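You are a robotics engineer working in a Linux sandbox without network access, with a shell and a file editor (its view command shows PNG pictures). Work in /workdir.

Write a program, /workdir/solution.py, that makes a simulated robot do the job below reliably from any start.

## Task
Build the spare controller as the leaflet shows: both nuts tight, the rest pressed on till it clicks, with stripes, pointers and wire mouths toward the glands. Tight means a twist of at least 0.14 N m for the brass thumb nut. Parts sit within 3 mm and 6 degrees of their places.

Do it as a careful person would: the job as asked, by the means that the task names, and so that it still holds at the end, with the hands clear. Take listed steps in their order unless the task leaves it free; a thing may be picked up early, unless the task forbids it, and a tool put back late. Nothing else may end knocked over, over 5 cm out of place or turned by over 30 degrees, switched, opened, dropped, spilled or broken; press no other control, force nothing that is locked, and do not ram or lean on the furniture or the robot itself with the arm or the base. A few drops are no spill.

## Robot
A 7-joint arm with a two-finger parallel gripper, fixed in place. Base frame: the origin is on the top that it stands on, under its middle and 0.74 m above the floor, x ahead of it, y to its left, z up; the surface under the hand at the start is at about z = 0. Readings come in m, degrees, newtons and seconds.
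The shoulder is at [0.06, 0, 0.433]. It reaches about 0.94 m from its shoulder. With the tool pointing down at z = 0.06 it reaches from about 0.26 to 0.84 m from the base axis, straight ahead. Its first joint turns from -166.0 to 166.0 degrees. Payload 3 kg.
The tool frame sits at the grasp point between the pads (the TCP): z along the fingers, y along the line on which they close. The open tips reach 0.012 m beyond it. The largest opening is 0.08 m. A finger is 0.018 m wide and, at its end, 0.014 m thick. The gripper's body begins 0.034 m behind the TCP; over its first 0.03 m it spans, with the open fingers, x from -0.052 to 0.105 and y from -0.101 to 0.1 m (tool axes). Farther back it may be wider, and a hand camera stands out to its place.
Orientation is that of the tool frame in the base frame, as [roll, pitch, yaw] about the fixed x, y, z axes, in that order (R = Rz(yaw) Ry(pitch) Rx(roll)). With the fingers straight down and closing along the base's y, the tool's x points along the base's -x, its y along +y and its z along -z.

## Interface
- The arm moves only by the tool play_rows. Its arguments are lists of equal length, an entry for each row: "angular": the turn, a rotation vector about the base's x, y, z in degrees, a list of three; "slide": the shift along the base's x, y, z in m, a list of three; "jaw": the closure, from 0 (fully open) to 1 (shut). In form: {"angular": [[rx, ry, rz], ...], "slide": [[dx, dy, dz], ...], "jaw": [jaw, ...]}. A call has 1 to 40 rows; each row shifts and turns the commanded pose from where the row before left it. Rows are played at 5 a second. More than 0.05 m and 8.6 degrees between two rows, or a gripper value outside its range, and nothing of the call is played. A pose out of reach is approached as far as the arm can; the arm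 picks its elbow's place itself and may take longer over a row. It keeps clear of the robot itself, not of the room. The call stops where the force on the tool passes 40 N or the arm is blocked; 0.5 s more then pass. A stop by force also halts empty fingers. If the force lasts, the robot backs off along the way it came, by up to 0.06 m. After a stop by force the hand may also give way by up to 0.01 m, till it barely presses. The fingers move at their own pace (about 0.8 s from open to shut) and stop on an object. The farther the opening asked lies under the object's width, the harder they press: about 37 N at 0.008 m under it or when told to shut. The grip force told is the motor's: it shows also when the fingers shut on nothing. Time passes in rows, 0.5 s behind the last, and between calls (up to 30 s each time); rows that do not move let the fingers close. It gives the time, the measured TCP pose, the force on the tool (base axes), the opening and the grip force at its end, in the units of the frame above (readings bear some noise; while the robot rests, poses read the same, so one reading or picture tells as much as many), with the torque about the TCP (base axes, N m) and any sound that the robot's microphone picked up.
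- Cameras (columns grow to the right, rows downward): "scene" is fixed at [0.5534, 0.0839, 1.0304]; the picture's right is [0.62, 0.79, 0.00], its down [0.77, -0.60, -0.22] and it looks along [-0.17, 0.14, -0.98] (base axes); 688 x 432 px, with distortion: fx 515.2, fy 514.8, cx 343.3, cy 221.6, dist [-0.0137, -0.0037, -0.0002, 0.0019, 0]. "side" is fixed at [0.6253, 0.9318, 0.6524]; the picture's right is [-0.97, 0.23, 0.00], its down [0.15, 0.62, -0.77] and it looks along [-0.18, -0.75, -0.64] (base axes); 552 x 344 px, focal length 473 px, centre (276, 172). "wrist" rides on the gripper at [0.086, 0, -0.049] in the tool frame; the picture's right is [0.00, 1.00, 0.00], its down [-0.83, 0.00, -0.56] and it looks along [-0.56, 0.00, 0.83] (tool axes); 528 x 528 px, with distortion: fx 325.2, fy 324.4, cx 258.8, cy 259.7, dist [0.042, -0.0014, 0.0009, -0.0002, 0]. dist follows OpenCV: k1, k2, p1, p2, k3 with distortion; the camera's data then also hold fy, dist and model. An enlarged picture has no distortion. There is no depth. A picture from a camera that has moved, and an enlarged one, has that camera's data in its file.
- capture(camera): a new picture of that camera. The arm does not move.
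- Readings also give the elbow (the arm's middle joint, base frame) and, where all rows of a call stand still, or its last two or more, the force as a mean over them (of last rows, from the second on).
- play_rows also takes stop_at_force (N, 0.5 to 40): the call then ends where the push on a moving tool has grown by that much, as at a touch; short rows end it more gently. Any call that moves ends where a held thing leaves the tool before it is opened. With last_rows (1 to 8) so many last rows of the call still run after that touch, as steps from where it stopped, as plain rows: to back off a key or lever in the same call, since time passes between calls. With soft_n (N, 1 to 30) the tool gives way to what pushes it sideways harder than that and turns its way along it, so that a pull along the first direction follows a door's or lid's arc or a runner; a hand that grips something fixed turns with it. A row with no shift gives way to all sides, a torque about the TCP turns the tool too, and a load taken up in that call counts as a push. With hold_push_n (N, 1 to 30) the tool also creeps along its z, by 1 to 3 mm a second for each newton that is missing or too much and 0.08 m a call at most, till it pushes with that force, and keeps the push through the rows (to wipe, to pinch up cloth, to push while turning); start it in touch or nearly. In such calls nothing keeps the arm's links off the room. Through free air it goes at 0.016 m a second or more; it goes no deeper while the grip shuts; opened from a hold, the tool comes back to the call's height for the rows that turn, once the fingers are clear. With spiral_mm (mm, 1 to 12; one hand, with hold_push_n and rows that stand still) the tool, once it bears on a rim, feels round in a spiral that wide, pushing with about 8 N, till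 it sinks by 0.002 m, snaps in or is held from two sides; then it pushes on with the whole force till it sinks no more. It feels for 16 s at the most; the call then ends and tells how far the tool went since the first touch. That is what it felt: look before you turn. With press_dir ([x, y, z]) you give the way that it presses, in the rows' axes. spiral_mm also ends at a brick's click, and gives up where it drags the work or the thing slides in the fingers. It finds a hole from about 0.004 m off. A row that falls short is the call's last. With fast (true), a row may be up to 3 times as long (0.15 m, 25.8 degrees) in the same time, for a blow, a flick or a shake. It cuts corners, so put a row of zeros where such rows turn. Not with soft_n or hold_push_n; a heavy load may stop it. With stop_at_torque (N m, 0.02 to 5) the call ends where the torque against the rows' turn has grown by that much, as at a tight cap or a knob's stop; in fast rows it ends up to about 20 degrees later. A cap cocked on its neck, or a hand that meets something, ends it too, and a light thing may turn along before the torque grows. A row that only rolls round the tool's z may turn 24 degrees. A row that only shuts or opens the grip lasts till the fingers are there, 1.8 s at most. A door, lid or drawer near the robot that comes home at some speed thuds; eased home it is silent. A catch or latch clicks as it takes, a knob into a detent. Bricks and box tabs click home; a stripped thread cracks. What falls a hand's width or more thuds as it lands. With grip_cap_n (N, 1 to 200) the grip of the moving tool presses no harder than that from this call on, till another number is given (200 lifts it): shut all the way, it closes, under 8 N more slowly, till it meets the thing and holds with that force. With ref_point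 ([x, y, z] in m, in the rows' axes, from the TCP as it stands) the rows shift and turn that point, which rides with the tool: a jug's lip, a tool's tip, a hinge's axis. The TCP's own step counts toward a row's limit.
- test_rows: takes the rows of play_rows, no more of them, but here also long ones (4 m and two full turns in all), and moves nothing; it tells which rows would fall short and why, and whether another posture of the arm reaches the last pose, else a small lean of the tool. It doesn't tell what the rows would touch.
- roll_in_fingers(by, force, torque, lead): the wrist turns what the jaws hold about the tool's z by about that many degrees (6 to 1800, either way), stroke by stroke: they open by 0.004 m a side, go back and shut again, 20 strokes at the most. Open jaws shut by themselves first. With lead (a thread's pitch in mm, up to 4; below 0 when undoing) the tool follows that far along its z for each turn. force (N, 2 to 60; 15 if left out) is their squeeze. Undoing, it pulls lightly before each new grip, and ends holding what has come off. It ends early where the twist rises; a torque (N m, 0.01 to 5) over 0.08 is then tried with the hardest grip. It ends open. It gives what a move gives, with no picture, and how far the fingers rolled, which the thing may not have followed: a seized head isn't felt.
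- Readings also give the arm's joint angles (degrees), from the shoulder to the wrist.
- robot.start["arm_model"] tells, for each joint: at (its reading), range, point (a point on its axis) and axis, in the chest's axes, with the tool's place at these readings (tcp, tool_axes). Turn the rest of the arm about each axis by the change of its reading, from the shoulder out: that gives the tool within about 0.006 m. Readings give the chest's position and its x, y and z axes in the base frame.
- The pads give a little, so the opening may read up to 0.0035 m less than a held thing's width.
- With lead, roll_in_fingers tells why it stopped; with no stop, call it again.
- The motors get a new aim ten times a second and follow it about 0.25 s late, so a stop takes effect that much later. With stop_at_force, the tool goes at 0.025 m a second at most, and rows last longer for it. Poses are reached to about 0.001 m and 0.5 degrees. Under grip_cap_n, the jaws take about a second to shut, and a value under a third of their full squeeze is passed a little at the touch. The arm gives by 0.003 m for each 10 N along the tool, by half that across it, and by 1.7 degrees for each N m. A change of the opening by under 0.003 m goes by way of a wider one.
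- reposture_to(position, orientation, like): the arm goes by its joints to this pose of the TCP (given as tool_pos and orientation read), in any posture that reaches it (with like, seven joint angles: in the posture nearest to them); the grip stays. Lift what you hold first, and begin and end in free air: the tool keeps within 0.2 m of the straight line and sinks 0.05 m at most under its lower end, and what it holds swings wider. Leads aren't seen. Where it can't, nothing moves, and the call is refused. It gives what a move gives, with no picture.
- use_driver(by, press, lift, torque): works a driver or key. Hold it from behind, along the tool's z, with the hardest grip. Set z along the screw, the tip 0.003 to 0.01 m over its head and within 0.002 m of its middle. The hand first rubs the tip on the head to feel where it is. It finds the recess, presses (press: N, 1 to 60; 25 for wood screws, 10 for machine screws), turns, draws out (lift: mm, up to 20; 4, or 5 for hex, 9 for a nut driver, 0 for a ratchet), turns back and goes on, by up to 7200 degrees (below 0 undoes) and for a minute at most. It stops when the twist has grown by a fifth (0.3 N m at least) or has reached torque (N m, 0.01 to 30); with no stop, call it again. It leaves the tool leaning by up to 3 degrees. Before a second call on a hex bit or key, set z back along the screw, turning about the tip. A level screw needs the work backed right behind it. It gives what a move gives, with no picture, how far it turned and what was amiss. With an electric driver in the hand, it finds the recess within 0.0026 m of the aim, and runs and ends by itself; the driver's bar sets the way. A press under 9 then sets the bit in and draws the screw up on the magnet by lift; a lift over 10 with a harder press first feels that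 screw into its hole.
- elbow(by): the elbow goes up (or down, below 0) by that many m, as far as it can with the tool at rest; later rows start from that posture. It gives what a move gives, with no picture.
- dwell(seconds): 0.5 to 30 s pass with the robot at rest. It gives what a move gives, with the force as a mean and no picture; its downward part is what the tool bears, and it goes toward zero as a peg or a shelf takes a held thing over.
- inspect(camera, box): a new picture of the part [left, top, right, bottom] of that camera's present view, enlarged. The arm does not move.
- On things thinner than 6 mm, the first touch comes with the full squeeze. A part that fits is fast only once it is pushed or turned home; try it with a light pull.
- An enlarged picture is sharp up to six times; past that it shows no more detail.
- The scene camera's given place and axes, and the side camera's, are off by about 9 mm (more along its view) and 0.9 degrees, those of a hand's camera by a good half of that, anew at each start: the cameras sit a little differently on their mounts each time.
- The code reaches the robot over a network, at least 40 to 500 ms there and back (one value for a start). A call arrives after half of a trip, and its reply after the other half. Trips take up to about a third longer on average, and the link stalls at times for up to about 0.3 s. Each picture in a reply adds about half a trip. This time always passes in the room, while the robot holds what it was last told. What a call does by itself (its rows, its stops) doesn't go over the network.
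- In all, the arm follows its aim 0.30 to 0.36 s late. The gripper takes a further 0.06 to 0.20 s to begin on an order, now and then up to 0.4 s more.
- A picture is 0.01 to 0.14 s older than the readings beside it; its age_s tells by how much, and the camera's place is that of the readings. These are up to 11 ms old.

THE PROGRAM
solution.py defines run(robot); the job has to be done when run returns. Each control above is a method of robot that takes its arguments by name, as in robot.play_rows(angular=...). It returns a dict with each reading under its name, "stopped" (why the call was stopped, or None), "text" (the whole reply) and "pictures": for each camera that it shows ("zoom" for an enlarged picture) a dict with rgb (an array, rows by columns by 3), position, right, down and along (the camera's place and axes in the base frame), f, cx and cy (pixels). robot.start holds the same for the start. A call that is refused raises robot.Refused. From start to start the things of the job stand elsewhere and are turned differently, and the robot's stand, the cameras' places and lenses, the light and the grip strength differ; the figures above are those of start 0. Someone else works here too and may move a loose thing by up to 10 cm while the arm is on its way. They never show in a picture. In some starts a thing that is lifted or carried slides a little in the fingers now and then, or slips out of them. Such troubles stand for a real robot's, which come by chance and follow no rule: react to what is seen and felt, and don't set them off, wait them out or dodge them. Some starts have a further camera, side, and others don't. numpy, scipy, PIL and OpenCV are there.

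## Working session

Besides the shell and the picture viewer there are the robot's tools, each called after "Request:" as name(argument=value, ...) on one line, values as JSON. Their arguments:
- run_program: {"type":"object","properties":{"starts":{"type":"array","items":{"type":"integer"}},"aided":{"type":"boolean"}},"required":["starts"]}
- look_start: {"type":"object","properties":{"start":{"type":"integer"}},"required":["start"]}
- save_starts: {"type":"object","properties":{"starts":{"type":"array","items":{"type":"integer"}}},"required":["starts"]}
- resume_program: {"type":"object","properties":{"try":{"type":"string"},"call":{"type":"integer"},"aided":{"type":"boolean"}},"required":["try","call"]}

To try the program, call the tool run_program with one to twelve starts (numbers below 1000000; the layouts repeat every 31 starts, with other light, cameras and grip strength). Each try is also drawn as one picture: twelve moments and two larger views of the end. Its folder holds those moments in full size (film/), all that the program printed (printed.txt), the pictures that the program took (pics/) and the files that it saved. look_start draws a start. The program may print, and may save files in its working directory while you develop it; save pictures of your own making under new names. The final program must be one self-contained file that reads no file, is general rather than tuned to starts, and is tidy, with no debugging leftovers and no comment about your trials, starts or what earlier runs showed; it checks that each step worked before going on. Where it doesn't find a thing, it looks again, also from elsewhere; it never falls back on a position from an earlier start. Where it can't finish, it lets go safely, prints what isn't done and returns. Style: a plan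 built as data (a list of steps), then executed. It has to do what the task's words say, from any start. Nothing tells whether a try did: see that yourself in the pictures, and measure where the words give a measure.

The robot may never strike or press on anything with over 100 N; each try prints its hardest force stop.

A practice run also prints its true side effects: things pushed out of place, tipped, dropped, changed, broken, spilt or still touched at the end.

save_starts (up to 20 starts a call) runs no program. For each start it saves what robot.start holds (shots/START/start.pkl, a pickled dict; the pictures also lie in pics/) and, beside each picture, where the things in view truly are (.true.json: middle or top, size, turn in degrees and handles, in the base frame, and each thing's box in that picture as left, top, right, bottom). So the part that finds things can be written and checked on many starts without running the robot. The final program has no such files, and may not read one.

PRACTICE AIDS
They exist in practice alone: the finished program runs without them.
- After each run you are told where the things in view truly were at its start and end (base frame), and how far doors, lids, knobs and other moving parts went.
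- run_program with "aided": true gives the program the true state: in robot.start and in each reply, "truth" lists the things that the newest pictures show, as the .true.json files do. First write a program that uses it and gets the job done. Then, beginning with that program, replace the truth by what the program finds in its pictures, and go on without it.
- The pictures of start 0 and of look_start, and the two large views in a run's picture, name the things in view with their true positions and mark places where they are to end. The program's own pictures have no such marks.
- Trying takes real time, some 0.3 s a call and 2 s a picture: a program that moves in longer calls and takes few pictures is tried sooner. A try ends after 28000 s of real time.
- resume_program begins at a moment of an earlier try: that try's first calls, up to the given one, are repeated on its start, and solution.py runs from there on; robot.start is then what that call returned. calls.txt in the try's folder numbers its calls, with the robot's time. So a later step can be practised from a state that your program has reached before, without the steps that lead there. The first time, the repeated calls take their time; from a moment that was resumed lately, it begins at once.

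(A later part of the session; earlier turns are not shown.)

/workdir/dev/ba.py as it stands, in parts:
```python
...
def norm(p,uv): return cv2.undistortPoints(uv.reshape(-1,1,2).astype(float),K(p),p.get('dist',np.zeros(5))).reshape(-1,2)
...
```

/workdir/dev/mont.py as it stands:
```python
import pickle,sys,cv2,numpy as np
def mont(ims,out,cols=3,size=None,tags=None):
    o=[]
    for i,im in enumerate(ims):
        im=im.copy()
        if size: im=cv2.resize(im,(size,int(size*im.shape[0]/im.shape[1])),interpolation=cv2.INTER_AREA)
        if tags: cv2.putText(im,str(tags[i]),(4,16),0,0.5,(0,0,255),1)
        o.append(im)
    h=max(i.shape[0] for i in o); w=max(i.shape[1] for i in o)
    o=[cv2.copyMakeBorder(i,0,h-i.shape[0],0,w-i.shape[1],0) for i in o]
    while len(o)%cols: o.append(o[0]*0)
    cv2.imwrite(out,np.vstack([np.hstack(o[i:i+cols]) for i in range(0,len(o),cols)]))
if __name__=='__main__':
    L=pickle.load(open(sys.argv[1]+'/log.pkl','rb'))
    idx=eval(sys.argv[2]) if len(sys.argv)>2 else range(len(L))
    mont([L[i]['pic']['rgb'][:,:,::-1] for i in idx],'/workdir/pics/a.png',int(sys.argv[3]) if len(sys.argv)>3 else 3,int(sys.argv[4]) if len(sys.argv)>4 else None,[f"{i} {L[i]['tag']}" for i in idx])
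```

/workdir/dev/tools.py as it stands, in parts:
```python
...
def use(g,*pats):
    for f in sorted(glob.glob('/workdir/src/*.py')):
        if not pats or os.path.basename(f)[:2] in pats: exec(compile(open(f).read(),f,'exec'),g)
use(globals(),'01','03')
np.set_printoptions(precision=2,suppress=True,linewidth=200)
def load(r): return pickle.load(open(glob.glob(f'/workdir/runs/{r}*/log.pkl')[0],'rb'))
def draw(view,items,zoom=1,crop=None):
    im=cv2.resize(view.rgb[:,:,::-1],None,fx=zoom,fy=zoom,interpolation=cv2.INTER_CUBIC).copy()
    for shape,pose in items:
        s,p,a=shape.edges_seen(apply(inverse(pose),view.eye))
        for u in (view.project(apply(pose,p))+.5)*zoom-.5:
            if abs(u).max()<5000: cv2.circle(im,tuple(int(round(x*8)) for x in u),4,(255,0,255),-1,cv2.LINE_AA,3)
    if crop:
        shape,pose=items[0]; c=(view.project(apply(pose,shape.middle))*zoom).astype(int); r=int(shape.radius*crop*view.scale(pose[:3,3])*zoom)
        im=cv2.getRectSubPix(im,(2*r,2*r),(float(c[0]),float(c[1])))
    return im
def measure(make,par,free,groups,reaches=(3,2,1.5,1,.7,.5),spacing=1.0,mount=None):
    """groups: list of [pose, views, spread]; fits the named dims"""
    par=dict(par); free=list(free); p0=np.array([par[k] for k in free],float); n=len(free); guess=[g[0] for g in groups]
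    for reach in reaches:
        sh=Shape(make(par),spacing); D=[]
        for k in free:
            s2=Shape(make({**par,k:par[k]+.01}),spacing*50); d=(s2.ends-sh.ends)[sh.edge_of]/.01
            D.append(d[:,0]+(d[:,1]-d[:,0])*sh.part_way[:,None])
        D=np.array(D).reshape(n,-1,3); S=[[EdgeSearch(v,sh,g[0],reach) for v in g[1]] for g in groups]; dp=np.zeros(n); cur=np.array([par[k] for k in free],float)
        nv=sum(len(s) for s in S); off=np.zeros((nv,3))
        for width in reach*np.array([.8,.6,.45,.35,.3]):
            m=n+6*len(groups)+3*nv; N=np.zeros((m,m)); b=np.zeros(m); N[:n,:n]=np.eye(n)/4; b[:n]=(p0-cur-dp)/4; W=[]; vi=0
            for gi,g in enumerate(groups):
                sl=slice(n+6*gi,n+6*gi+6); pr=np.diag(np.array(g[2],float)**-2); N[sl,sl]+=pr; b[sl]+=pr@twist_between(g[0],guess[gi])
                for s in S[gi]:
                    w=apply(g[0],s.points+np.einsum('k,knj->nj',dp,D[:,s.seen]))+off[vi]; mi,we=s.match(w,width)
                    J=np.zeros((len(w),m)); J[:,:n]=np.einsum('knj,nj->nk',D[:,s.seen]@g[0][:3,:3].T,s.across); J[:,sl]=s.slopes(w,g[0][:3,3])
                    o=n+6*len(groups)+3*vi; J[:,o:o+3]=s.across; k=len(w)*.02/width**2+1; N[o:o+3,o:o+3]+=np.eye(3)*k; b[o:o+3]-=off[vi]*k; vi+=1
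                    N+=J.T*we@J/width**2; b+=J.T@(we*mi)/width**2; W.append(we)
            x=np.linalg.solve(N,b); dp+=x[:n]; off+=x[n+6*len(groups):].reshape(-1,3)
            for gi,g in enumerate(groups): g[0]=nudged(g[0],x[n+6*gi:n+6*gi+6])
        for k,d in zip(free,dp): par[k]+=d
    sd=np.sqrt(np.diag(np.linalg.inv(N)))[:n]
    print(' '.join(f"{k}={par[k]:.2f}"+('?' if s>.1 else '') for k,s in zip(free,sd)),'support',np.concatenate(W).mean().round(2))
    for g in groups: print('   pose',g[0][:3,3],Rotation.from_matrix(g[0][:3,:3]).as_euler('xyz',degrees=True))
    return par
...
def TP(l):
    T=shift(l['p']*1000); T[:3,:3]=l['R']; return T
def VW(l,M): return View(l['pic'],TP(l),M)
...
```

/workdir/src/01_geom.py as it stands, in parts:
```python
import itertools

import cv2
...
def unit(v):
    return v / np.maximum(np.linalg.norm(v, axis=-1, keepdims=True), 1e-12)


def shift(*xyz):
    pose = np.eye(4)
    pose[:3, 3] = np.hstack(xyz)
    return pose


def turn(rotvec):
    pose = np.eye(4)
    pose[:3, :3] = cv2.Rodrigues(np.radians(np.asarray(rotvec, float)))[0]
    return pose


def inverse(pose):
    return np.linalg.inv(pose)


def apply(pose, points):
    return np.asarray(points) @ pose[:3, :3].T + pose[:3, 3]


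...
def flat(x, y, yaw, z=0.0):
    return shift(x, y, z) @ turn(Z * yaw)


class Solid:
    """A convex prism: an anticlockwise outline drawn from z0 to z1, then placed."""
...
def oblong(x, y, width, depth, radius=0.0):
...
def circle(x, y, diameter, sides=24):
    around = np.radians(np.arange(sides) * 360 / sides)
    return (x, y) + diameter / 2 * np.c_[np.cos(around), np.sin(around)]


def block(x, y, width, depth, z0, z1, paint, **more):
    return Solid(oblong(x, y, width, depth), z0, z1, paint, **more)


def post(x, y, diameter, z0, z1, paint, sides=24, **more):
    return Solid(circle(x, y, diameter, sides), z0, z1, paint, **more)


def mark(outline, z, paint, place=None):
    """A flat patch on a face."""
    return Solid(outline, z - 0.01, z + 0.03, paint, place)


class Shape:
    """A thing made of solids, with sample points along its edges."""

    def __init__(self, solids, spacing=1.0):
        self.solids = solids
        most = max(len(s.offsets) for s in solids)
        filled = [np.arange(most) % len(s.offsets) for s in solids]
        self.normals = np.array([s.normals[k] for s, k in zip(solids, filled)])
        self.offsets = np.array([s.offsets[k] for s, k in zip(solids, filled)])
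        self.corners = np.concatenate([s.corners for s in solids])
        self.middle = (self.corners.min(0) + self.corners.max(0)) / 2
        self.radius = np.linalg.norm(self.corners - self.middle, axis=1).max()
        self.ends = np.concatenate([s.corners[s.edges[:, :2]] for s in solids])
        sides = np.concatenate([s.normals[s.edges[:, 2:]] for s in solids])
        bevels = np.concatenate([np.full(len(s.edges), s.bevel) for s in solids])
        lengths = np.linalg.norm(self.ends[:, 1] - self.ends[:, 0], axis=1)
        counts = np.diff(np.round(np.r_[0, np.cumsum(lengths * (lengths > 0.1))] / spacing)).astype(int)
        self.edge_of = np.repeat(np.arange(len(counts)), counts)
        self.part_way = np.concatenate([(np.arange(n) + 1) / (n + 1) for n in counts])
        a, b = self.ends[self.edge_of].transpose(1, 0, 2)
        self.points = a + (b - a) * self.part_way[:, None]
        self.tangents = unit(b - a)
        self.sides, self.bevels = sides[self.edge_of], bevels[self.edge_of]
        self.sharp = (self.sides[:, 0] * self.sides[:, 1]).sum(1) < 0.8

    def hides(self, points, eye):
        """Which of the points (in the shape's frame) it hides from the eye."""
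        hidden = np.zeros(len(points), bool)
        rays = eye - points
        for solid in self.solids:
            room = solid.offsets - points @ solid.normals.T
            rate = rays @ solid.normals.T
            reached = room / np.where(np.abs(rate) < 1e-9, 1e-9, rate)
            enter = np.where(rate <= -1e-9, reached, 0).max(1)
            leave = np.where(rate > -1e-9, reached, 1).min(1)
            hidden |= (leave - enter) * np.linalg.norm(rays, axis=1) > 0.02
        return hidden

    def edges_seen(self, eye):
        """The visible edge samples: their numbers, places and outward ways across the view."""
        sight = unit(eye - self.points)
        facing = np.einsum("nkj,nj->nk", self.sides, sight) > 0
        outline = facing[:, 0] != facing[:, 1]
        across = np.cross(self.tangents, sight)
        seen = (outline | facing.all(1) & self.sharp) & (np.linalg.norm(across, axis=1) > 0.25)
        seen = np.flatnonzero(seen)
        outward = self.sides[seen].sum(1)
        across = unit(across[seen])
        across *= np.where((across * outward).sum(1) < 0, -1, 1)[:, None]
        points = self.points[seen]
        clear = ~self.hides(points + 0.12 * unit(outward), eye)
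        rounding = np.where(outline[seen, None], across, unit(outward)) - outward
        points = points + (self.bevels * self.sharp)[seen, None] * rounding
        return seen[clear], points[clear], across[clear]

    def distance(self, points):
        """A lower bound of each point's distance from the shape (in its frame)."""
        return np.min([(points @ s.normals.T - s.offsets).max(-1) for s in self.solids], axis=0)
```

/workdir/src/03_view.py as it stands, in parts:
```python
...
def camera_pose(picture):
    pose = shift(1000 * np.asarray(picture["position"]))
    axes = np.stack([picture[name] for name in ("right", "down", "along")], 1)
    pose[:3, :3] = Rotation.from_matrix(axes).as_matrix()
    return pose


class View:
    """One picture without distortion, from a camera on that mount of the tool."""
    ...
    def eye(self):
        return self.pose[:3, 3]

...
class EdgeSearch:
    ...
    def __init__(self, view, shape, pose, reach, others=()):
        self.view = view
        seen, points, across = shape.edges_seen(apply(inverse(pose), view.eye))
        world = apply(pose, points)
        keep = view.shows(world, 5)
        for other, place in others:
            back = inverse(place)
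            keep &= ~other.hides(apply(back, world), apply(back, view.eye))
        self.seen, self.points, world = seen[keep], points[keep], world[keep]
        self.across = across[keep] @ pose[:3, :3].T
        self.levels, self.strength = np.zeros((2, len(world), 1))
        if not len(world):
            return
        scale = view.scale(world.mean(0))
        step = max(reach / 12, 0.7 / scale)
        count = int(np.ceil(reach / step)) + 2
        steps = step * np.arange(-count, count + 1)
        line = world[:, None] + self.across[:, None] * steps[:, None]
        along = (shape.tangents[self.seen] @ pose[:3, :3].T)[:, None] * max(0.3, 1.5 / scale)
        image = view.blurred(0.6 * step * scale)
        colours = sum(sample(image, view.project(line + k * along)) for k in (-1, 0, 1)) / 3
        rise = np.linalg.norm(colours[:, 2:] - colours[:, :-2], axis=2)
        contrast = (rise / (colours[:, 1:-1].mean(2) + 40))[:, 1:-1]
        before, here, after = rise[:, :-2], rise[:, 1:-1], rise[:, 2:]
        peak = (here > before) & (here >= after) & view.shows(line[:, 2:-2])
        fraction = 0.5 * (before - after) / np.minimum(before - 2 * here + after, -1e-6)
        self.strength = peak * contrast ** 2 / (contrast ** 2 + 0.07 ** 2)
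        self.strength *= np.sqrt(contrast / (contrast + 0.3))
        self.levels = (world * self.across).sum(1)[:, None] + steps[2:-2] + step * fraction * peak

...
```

View /workdir/pics/a.png

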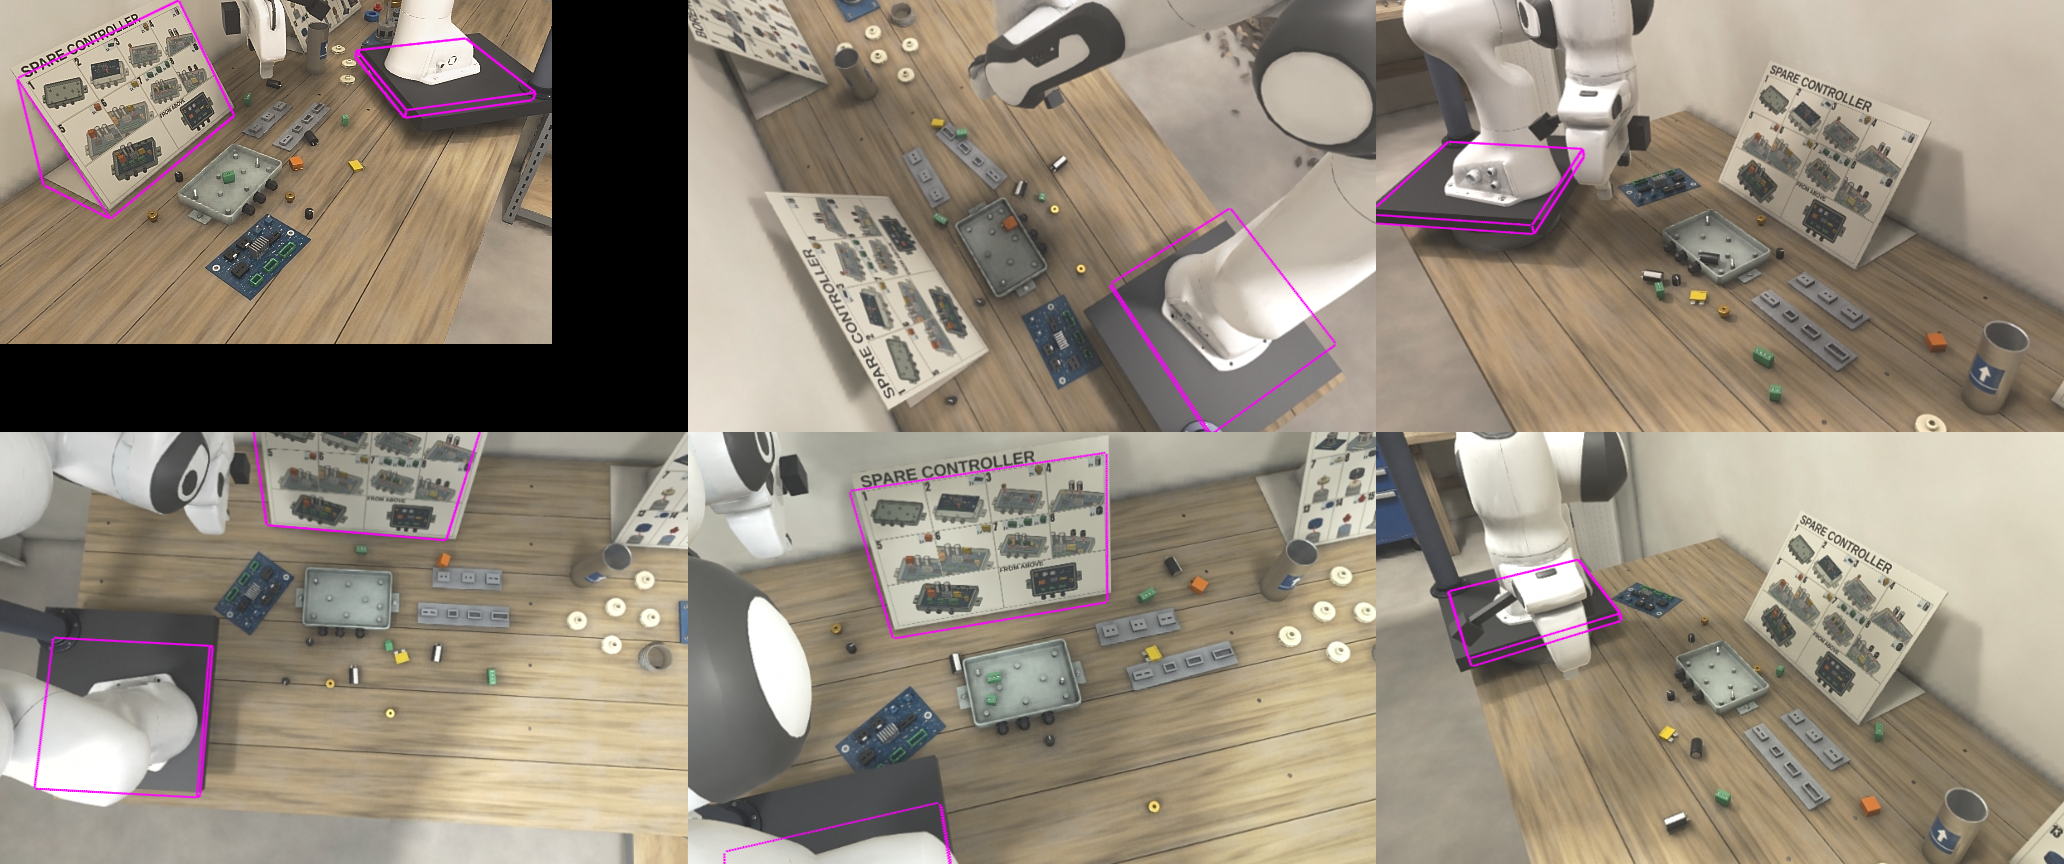

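View /workdir/pics/a.png

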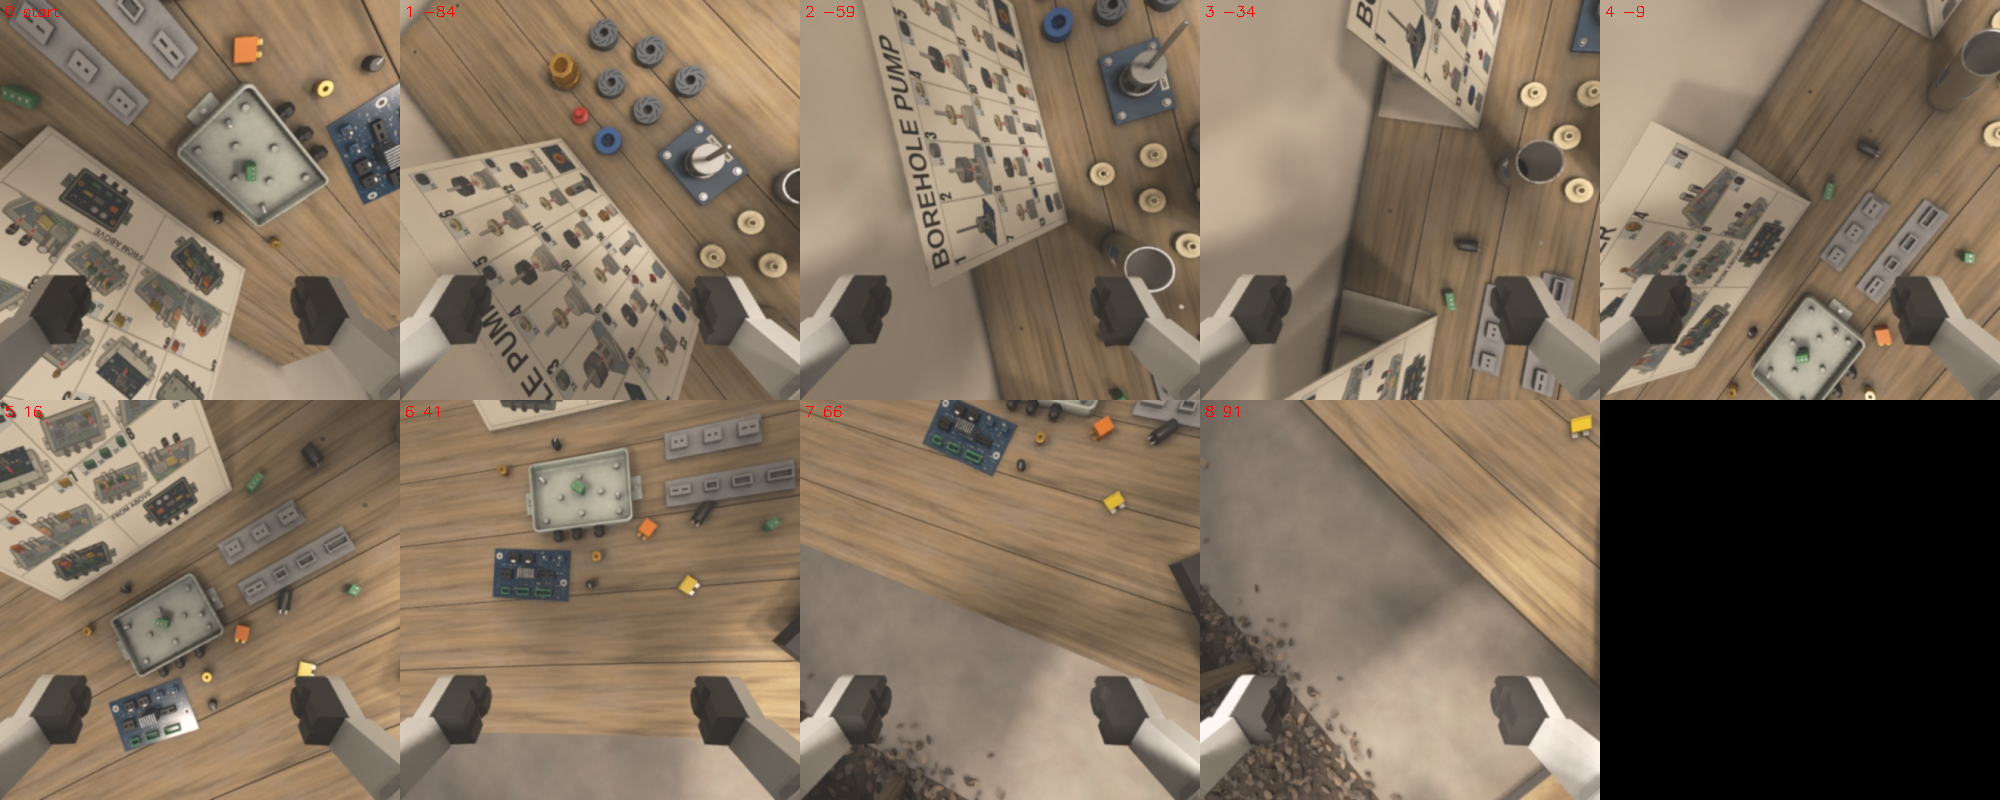

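```bash
cd /workdir; python3 - <<'E'
s=open('src/01_geom.py').read()
i=s.index('class Shape:')
s=s[:i]+'''class Shape:
    """A thing made of solids, with sample points on its edges and faces, that far apart."""

    def __init__(self, solids, spacing=1.0):
        self.solids, self.spacing = solids, spacing
        self.corners = np.concatenate([s.corners for s in solids])
        self.low, self.high = self.corners.min(0), self.corners.max(0)
        self.middle = (self.low + self.high) / 2
        self.radius = np.linalg.norm(self.corners - self.middle, axis=1).max()

    def distance(self, points, most=1e3, paint=None):
        """A lower bound of each point's distance (in the shape's frame), told up to most."""
        distances = np.full(len(points), float(most))
        close = np.flatnonzero(np.abs(points - self.middle).max(1, initial=0) < self.radius + most)
        points = points[close]
        for solid in self.solids:
            if paint in (None, solid.paint):
                boxed = (points > solid.corners.min(0) - most) & (points < solid.corners.max(0) + most)
                near = np.flatnonzero(boxed.all(1))
                outside = (points[near] @ solid.normals.T - solid.offsets).max(1)
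                distances[close[near]] = np.minimum(distances[close[near]], outside)
        return distances

    def hides(self, points, eye):
        """Which of the points (in the shape's frame) it hides from the eye."""
        hidden = np.zeros(len(points), bool)
        rays = eye - points
        for solid in self.solids:
            room = solid.offsets - points @ solid.normals.T
            rate = rays @ solid.normals.T
            reached = room / np.where(np.abs(rate) < 1e-9, 1e-9, rate)
            enter = np.where(rate <= -1e-9, reached, 0).max(1)
            leave = np.where(rate > -1e-9, reached, 1).min(1)
            hidden |= (leave - enter) * np.linalg.norm(rays, axis=1) > 0.02
        return hidden

    @functools.cached_property
    def edges(self):
        """Samples along the edges, less those where two solids of one paint lie flush."""
        ends = np.concatenate([s.corners[s.edges[:, :2]] for s in self.solids])
        sides = np.concatenate([s.normals[s.edges[:, 2:]] for s in self.solids])
        owners = [s for s in self.solids for _ in s.edges]
        lengths = np.linalg.norm(ends[:, 1] - ends[:, 0], axis=1)
        sharp = (sides[:, 0] * sides[:, 1]).sum(1) < 0.8
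        counts = np.diff(np.round(np.r_[0, np.cumsum(lengths * (lengths > 0.1))] / self.spacing)).astype(int)
        edge = np.repeat(np.arange(len(counts)), counts)
        part_way = np.concatenate([(np.arange(n) + 1) / (n + 1) for n in counts])
        points = ends[edge, 0] + (ends[edge, 1] - ends[edge, 0]) * part_way[:, None]
        paints = np.array([s.paint for s in owners])[edge]
        keep = np.ones(len(edge), bool)
        for paint in set(paints):
            own = np.flatnonzero((paints == paint) & sharp[edge])
            a, b = 0.3 * sides[edge[own]].transpose(1, 0, 2)
            before, behind, beyond = (self.distance(points[own] + by, 1, paint) < 0 for by in (a - b, b - a, a + b))
            keep[own] = ~((before != behind) & ~beyond)
        edge = edge[keep]
        return SimpleNamespace(points=points[keep], tangents=unit(ends[edge, 1] - ends[edge, 0]), sides=sides[edge],
                               sharp=sharp[edge], bevels=np.array([s.bevel for s in owners])[edge])

    def edges_seen(self, eye):
        """The visible edge samples: their places, their tangents and their ways across the view."""
        edges = self.edges
        sight = unit(eye - edges.points)
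        facing = np.einsum("nkj,nj->nk", edges.sides, sight) > 0
        outline = facing[:, 0] != facing[:, 1]
        across = np.cross(edges.tangents, sight)
        seen = (outline | facing.all(1) & edges.sharp) & (np.linalg.norm(across, axis=1) > 0.25)
        points, outward, across = edges.points[seen], edges.sides[seen].sum(1), unit(across[seen])
        across *= np.where((across * outward).sum(1) < 0, -1, 1)[:, None]
        clear = ~self.hides(points + 0.12 * unit(outward), eye)
        rounding = np.where(outline[seen, None], across, unit(outward)) - outward
        points = points + (edges.bevels * edges.sharp)[seen, None] * rounding
        return points[clear], edges.tangents[seen][clear], across[clear]

    @functools.cache
    def skin(self, spacing):
        """Samples spread evenly over the open faces, with their normals and paints."""
        fans = [(s.corners[[face[0], b, c]], normal, s.paint) for s in self.solids
                for face, normal in zip(s.faces, s.normals) for b, c in zip(face[1:], face[2:])]
        corners, normals, paints = map(np.array, zip(*fans))
        areas = np.linalg.norm(np.cross(corners[:, 1] - corners[:, 0], corners[:, 2] - corners[:, 0]), axis=1) / 2
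        fan = np.searchsorted(np.cumsum(areas), np.arange(0.5 * spacing ** 2, areas.sum(), spacing ** 2))
        shares = np.arange(1, len(fan) + 1)[:, None] * (0.7548777, 0.5698403) % 1
        shares = np.where(shares.sum(1, keepdims=True) > 1, 1 - shares, shares)
        points = corners[fan, 0] + np.einsum("nk,nkj->nj", shares, corners[fan, 1:] - corners[fan, :1])
        free = self.distance(points + 0.015 * normals[fan], 1) > 0
        return SimpleNamespace(points=points[free], normals=normals[fan][free], paints=paints[fan][free])
'''
s=s.replace("import itertools\n","import functools\nimport itertools\nfrom types import SimpleNamespace\n")
open('src/01_geom.py','w').write(s)
s=open('src/03_view.py').read()
s=s.replace('''        seen, points, across = shape.edges_seen(apply(inverse(pose), view.eye))
''','''        points, tangents, across = shape.edges_seen(apply(inverse(pose), view.eye))
''').replace('''        self.seen, self.points, world = seen[keep], points[keep], world[keep]
''','''        self.points, world = points[keep], world[keep]
''').replace("(shape.tangents[self.seen] @ pose[:3, :3].T)","(tangents[keep] @ pose[:3, :3].T)")
open('src/03_view.py','w').write(s)
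s=open('dev/tools.py').read()
s=s.replace("s,p,a=shape.edges_seen","p,s,a=shape.edges_seen")
s=s.replace('''            s2=Shape(make({**par,k:par[k]+.01}),spacing*50); d=(s2.ends-sh.ends)[sh.edge_of]/.01
            D.append(d[:,0]+(d[:,1]-d[:,0])*sh.part_way[:,None])
''','''            d=(ENDS(make({**par,k:par[k]+.01}))-E0)[eo]/.01
            D.append(d[:,0]+(d[:,1]-d[:,0])*pw[:,None])
''').replace('''        sh=Shape(make(par),spacing); D=[]
''','''        sh=Shape(make(par),spacing); D=[]; E0=ENDS(sh.solids); P=sh.edges.points; dv=E0[:,1]-E0[:,0]
        t=np.clip(np.einsum('nej,ej->ne',P[:,None]-E0[:,0],dv)/(dv**2).sum(1),0,1); eo=np.linalg.norm(E0[:,0]+t[...,None]*dv-P[:,None],axis=2).argmin(1); pw=t[np.arange(len(P)),eo]
''').replace("        nv=sum(len(s) for s in S)","""        from scipy.spatial import cKDTree
        tree=cKDTree(P)
        for ss in S:
            for s in ss: s.seen=tree.query(s.points)[1] if len(s.points) else np.zeros(0,int)
        nv=sum(len(s) for s in S)""")
s+="def ENDS(solids): return np.concatenate([s.corners[s.edges[:,:2]] for s in solids])\n"
s=s.replace("use(globals(),'01','03')","use(globals(),'01','02','03')")
open('dev/tools.py','w').write(s)
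E
cat > src/02_models.py <<'E'


# ---------------------------------------------------------------- the things of the job
# Case and board share a frame: x along the long side, the glands toward -y.
# A part's origin is where it bears on its seat, with z up and its marked side toward -y.

FRONT = turn(X * 90)  # stands an outline up, facing -y
PIN = 7.4  # the length of pins, blades and plug feet
RIM, WALL = 26.0, 65.0  # the case's height, and half its depth
POST = 16.0  # the board's level in the case
STUDS = ((-72, 36), (72, -14))
SOCKET = 10.0  # the sockets' level on the board
WAY = 7.62  # the plugs' pitch


def pair(x, y, apart, width, depth, z, paint):
    return [mark(oblong(x + side * apart, y, width, depth), z, paint) for side in (-1, 1)]


def pins(apart, width, depth, paint):
    return [block(side * apart, 0, width, depth, -PIN, 0, paint) for side in (-1, 1)]


def case_solids():
    outer, inner = oblong(0, 0, 192, 2 * WALL, 10), oblong(0, 0, 185.2, 2 * WALL - 6.8, 6.6)
    solids = [Solid([outer[k - 1], outer[k], inner[k], inner[k - 1]], 0, RIM, "pale") for k in range(len(outer))]
    solids.append(Solid(inner, 0, 8, "pale"))
    for x, y in STUDS + ((-72, -42), (72, -42), (72, 42), (0, 36), (0, -36), (40, 0), (-40, 0)):
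        solids.append(post(x, y, 11, 8, POST, "pale", 16, taper=0.8))
    solids += [post(x, y, 5, POST, 32.5, "steel", 12) for x, y in STUDS]
    for side in (-1, 1):
        solids += [block(106 * side, 0, 20, 44, 0, 4.6, "pale"), post(107 * side, 0, 10, 4.6, 9, "steel", 12)]
    return solids + [post(x, 13, 20, WALL, WALL + 21, "black", 12, place=FRONT) for x in (-50, -12, 32)]


def board_solids():
    solids = [block(0, 0, 166, 104, 0, 2, "blue")]
    for x, y in STUDS:
        solids += [mark(circle(x, y, 13.5), 2, "steel"), mark(circle(x, y, 6.6), 2.02, "any")]
    for x in (-36, -4):
        solids += [block(x, 32.7, 22, 17.6, 2, SOCKET, "black"), mark(oblong(x, 25.3, 8.1, 2.7), SOCKET, "white")]
        solids += pair(x, 33, 5, 4.9, 4.9, SOCKET, "black")
    solids += [block(-52, -2.2, 25, 18.5, 2, SOCKET, "black")] + pair(-52, -2, 6, 8.7, 4.1, SOCKET, "black")
    solids += [block(38, -0.1, 30.6, 11.2, 2, SOCKET, "black")] + pair(38, 0, 8, 10.8, 4.2, SOCKET, "black")
    for x, ways in ((-50, 2), (-12, 3), (32, 4)):
        solids.append(block(x, -36, ways * WAY + 3.2, 13, 2, SOCKET, "green"))
        solids.append(mark(oblong(x, -36, ways * WAY - 0.6, 9.2), SOCKET, "any"))
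    for x in (34, 66):
        solids += [block(x, 34, 12, 12, 2, 9.7, "blue"), post(x, 34, 5, 9.7, 20, "steel", 12)]
    return solids + [block(5 * fin, 1, 2, 18, 2, 26, "steel") for fin in range(-3, 4)]


def short_holder_solids():
    solids = [block(0, 0, 156, 48, 0, 5, "grey", bevel=1)]
    for x in (-55, 0):
        solids += [block(x, 0, 27, 22, 5, 14, "grey")] + pair(x, 0, 5, 4.2, 4.2, 14, "any")
    return solids + [block(55, 0, 30, 23, 5, 14, "grey")] + pair(55, 0, 6, 8.2, 3.5, 14, "any")


def long_holder_solids():
    solids = [block(0, 0, 204, 48, 0, 5, "grey", bevel=1), block(-78, 0, 35, 16, 5, 14, "grey")]
    for x, ways in ((-25.75, 2), (22.5, 3), (78.5, 4)):
        solids += [block(x, 0, ways * WAY + 7.1, 17, 5, 14, "grey"), mark(oblong(x, 0, ways * WAY + 0.9, 10), 14, "any")]
    return solids + pair(-78, 0, 8, 10, 3.4, 14, "any")


def capacitor_solids():
    around = np.radians(np.arange(-112.5, -67, 15))
    arc = np.c_[np.cos(around), np.sin(around)]
    stripe = Solid(np.r_[11.05 * arc, 9.3 * arc[[-1, 0]]], 0.5, 34.04, "white", bevel=0.8)
    body = post(0, 0, 22, 0, 34, "black", bevel=1, place=turn(Z * 7.5))
    return [body, stripe, mark(circle(0, 0, 17.2), 34, "steel")] + pins(5, 1.8, 1.8, "steel")


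def plug_solids(ways):
    solids = [block(0, 0, ways * WAY + 0.7, 14, 0, 17, "green", bevel=0.6),
              block(0, 0, ways * WAY - 1.2, 8, -PIN, 0, "green")]
    for x in (np.arange(ways) - (ways - 1) / 2) * WAY:
        solids += [mark(circle(x, 0.7, 5.4, 16), 17, "steel"), mark(oblong(x, 7.3, 5.1, 5.1), 7, "black", FRONT)]
    return solids


class Kind:
    """A sort of thing: its shape and chief paint, and for a part the size of its body.

    alike is the least turn about z after which it looks the same, if there is one."""

    def __init__(self, name, solids, paint, size=None, alike=360, is_round=False, spacing=0.8):
        self.name, self.paint, self.size, self.alike, self.is_round = name, paint, size, alike, is_round
        self.shape = Shape(solids, spacing)


CASE = Kind("case", case_solids(), "pale", spacing=2.0)
BOARD = Kind("circuit board", board_solids(), "blue", spacing=1.5)
SHORT_HOLDER = Kind("short holder", short_holder_solids(), "grey", spacing=1.5)
LONG_HOLDER = Kind("long holder", long_holder_solids(), "grey", spacing=1.5)
LEAFLET = Kind("leaflet", [block(0, 145, 420, 290, -1, 0, "paper", place=turn(X * 66))], "paper", spacing=6.0)

CAPACITOR = Kind("capacitor", capacitor_solids(), "black", (22, 22, 34), is_round=True)
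RELAY = Kind("relay", [block(0, 0, 24, 18, 0, 25, "orange", bevel=0.7)] + pins(6, 6, 1.4, "brass"),
             "orange", (24, 18, 25), alike=180)
FUSE = Kind("fuse", [block(0, 0, 28, 8.2, 0, 18, "yellow", bevel=0.6), block(0, 0, 29.2, 9.2, 18, 21, "yellow", bevel=0.5)]
            + pins(8, 8, 1.4, "steel"), "yellow", (29.2, 9.2, 21), alike=180)
PLUGS = {ways: Kind(f"{ways}-way plug", plug_solids(ways), "green", (ways * WAY + 0.7, 14, 17)) for ways in (2, 3, 4)}
KNOB = Kind("knob", [post(0, 0, 15, 0, 17, "black", bevel=0.8), mark(oblong(0, -3.5, 1.2, 7), 17, "white"),
                     mark(oblong(0, 8.5, 1.2, 15), 7.5, "white", FRONT)], "black", (15, 15, 17), is_round=True, spacing=0.6)
NUT = Kind("thumb nut", [post(0, 0, 11.7, 0, 9, "brass"), post(0, 0, 19, 9, 19, "brass", bevel=0.7),
                         mark(circle(0, 0, 5.9), 19, "black")], "brass", (19, 19, 19), alike=0, is_round=True)
PARTS = (CAPACITOR, RELAY, FUSE, *PLUGS.values(), KNOB, NUT)
E
cat > dev/t1.py <<'E'
from tools import *
L=load('007');L5=load('005');L6=load('006'); M=np.load('dev/M0t.npy'); ims=[]
C=flat(548.05,215.68,-134.92)
for l in (L[12],L[14],L6[9]): ims.append(draw(VW(l,M),[(CASE.shape,C)]))
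L=load('011'); ims.append(draw(VW(L[2],M),[(CASE.shape,C)]))
L=load('017_start31')
for i in (0,4,5):
    v=View(L[i]['pic'],TP(L[i]),inverse(TP(L[i]))@camera_pose(L[i]['pic'])); T=flat(711,16,-134)@shift(0,-96.5,0)
    ims.append(draw(v,[(LEAFLET.shape,T),(Shape([block(0,25,300,360,80,100,'k')],4),np.eye(4))]))
V=[View(l['pic'],TP(l),inverse(TP(l))@camera_pose(l['pic'])) for l in L]
ims.append(draw(V[6],[(Shape([block(0,25,300,360,80,100,'k')],4),np.eye(4))]))
mont(ims,'pics/a.png',4,480)
print([(k.name,len(k.shape.edges.points),len(k.shape.skin(3).points)) for k in PARTS+(CASE,BOARD)])
E
python3 dev/t1.py
```

```text
[('capacitor', 1737, 357), ('relay', 483, 354), ('fuse', 646, 260), ('2-way plug', 568, 204), ('3-way plug', 738, 271), ('4-way plug', 907, 332), ('knob', 999, 128), ('thumb nut', 857, 165), ('case', 3424, 9715), ('circuit board', 3422, 5323)]
```

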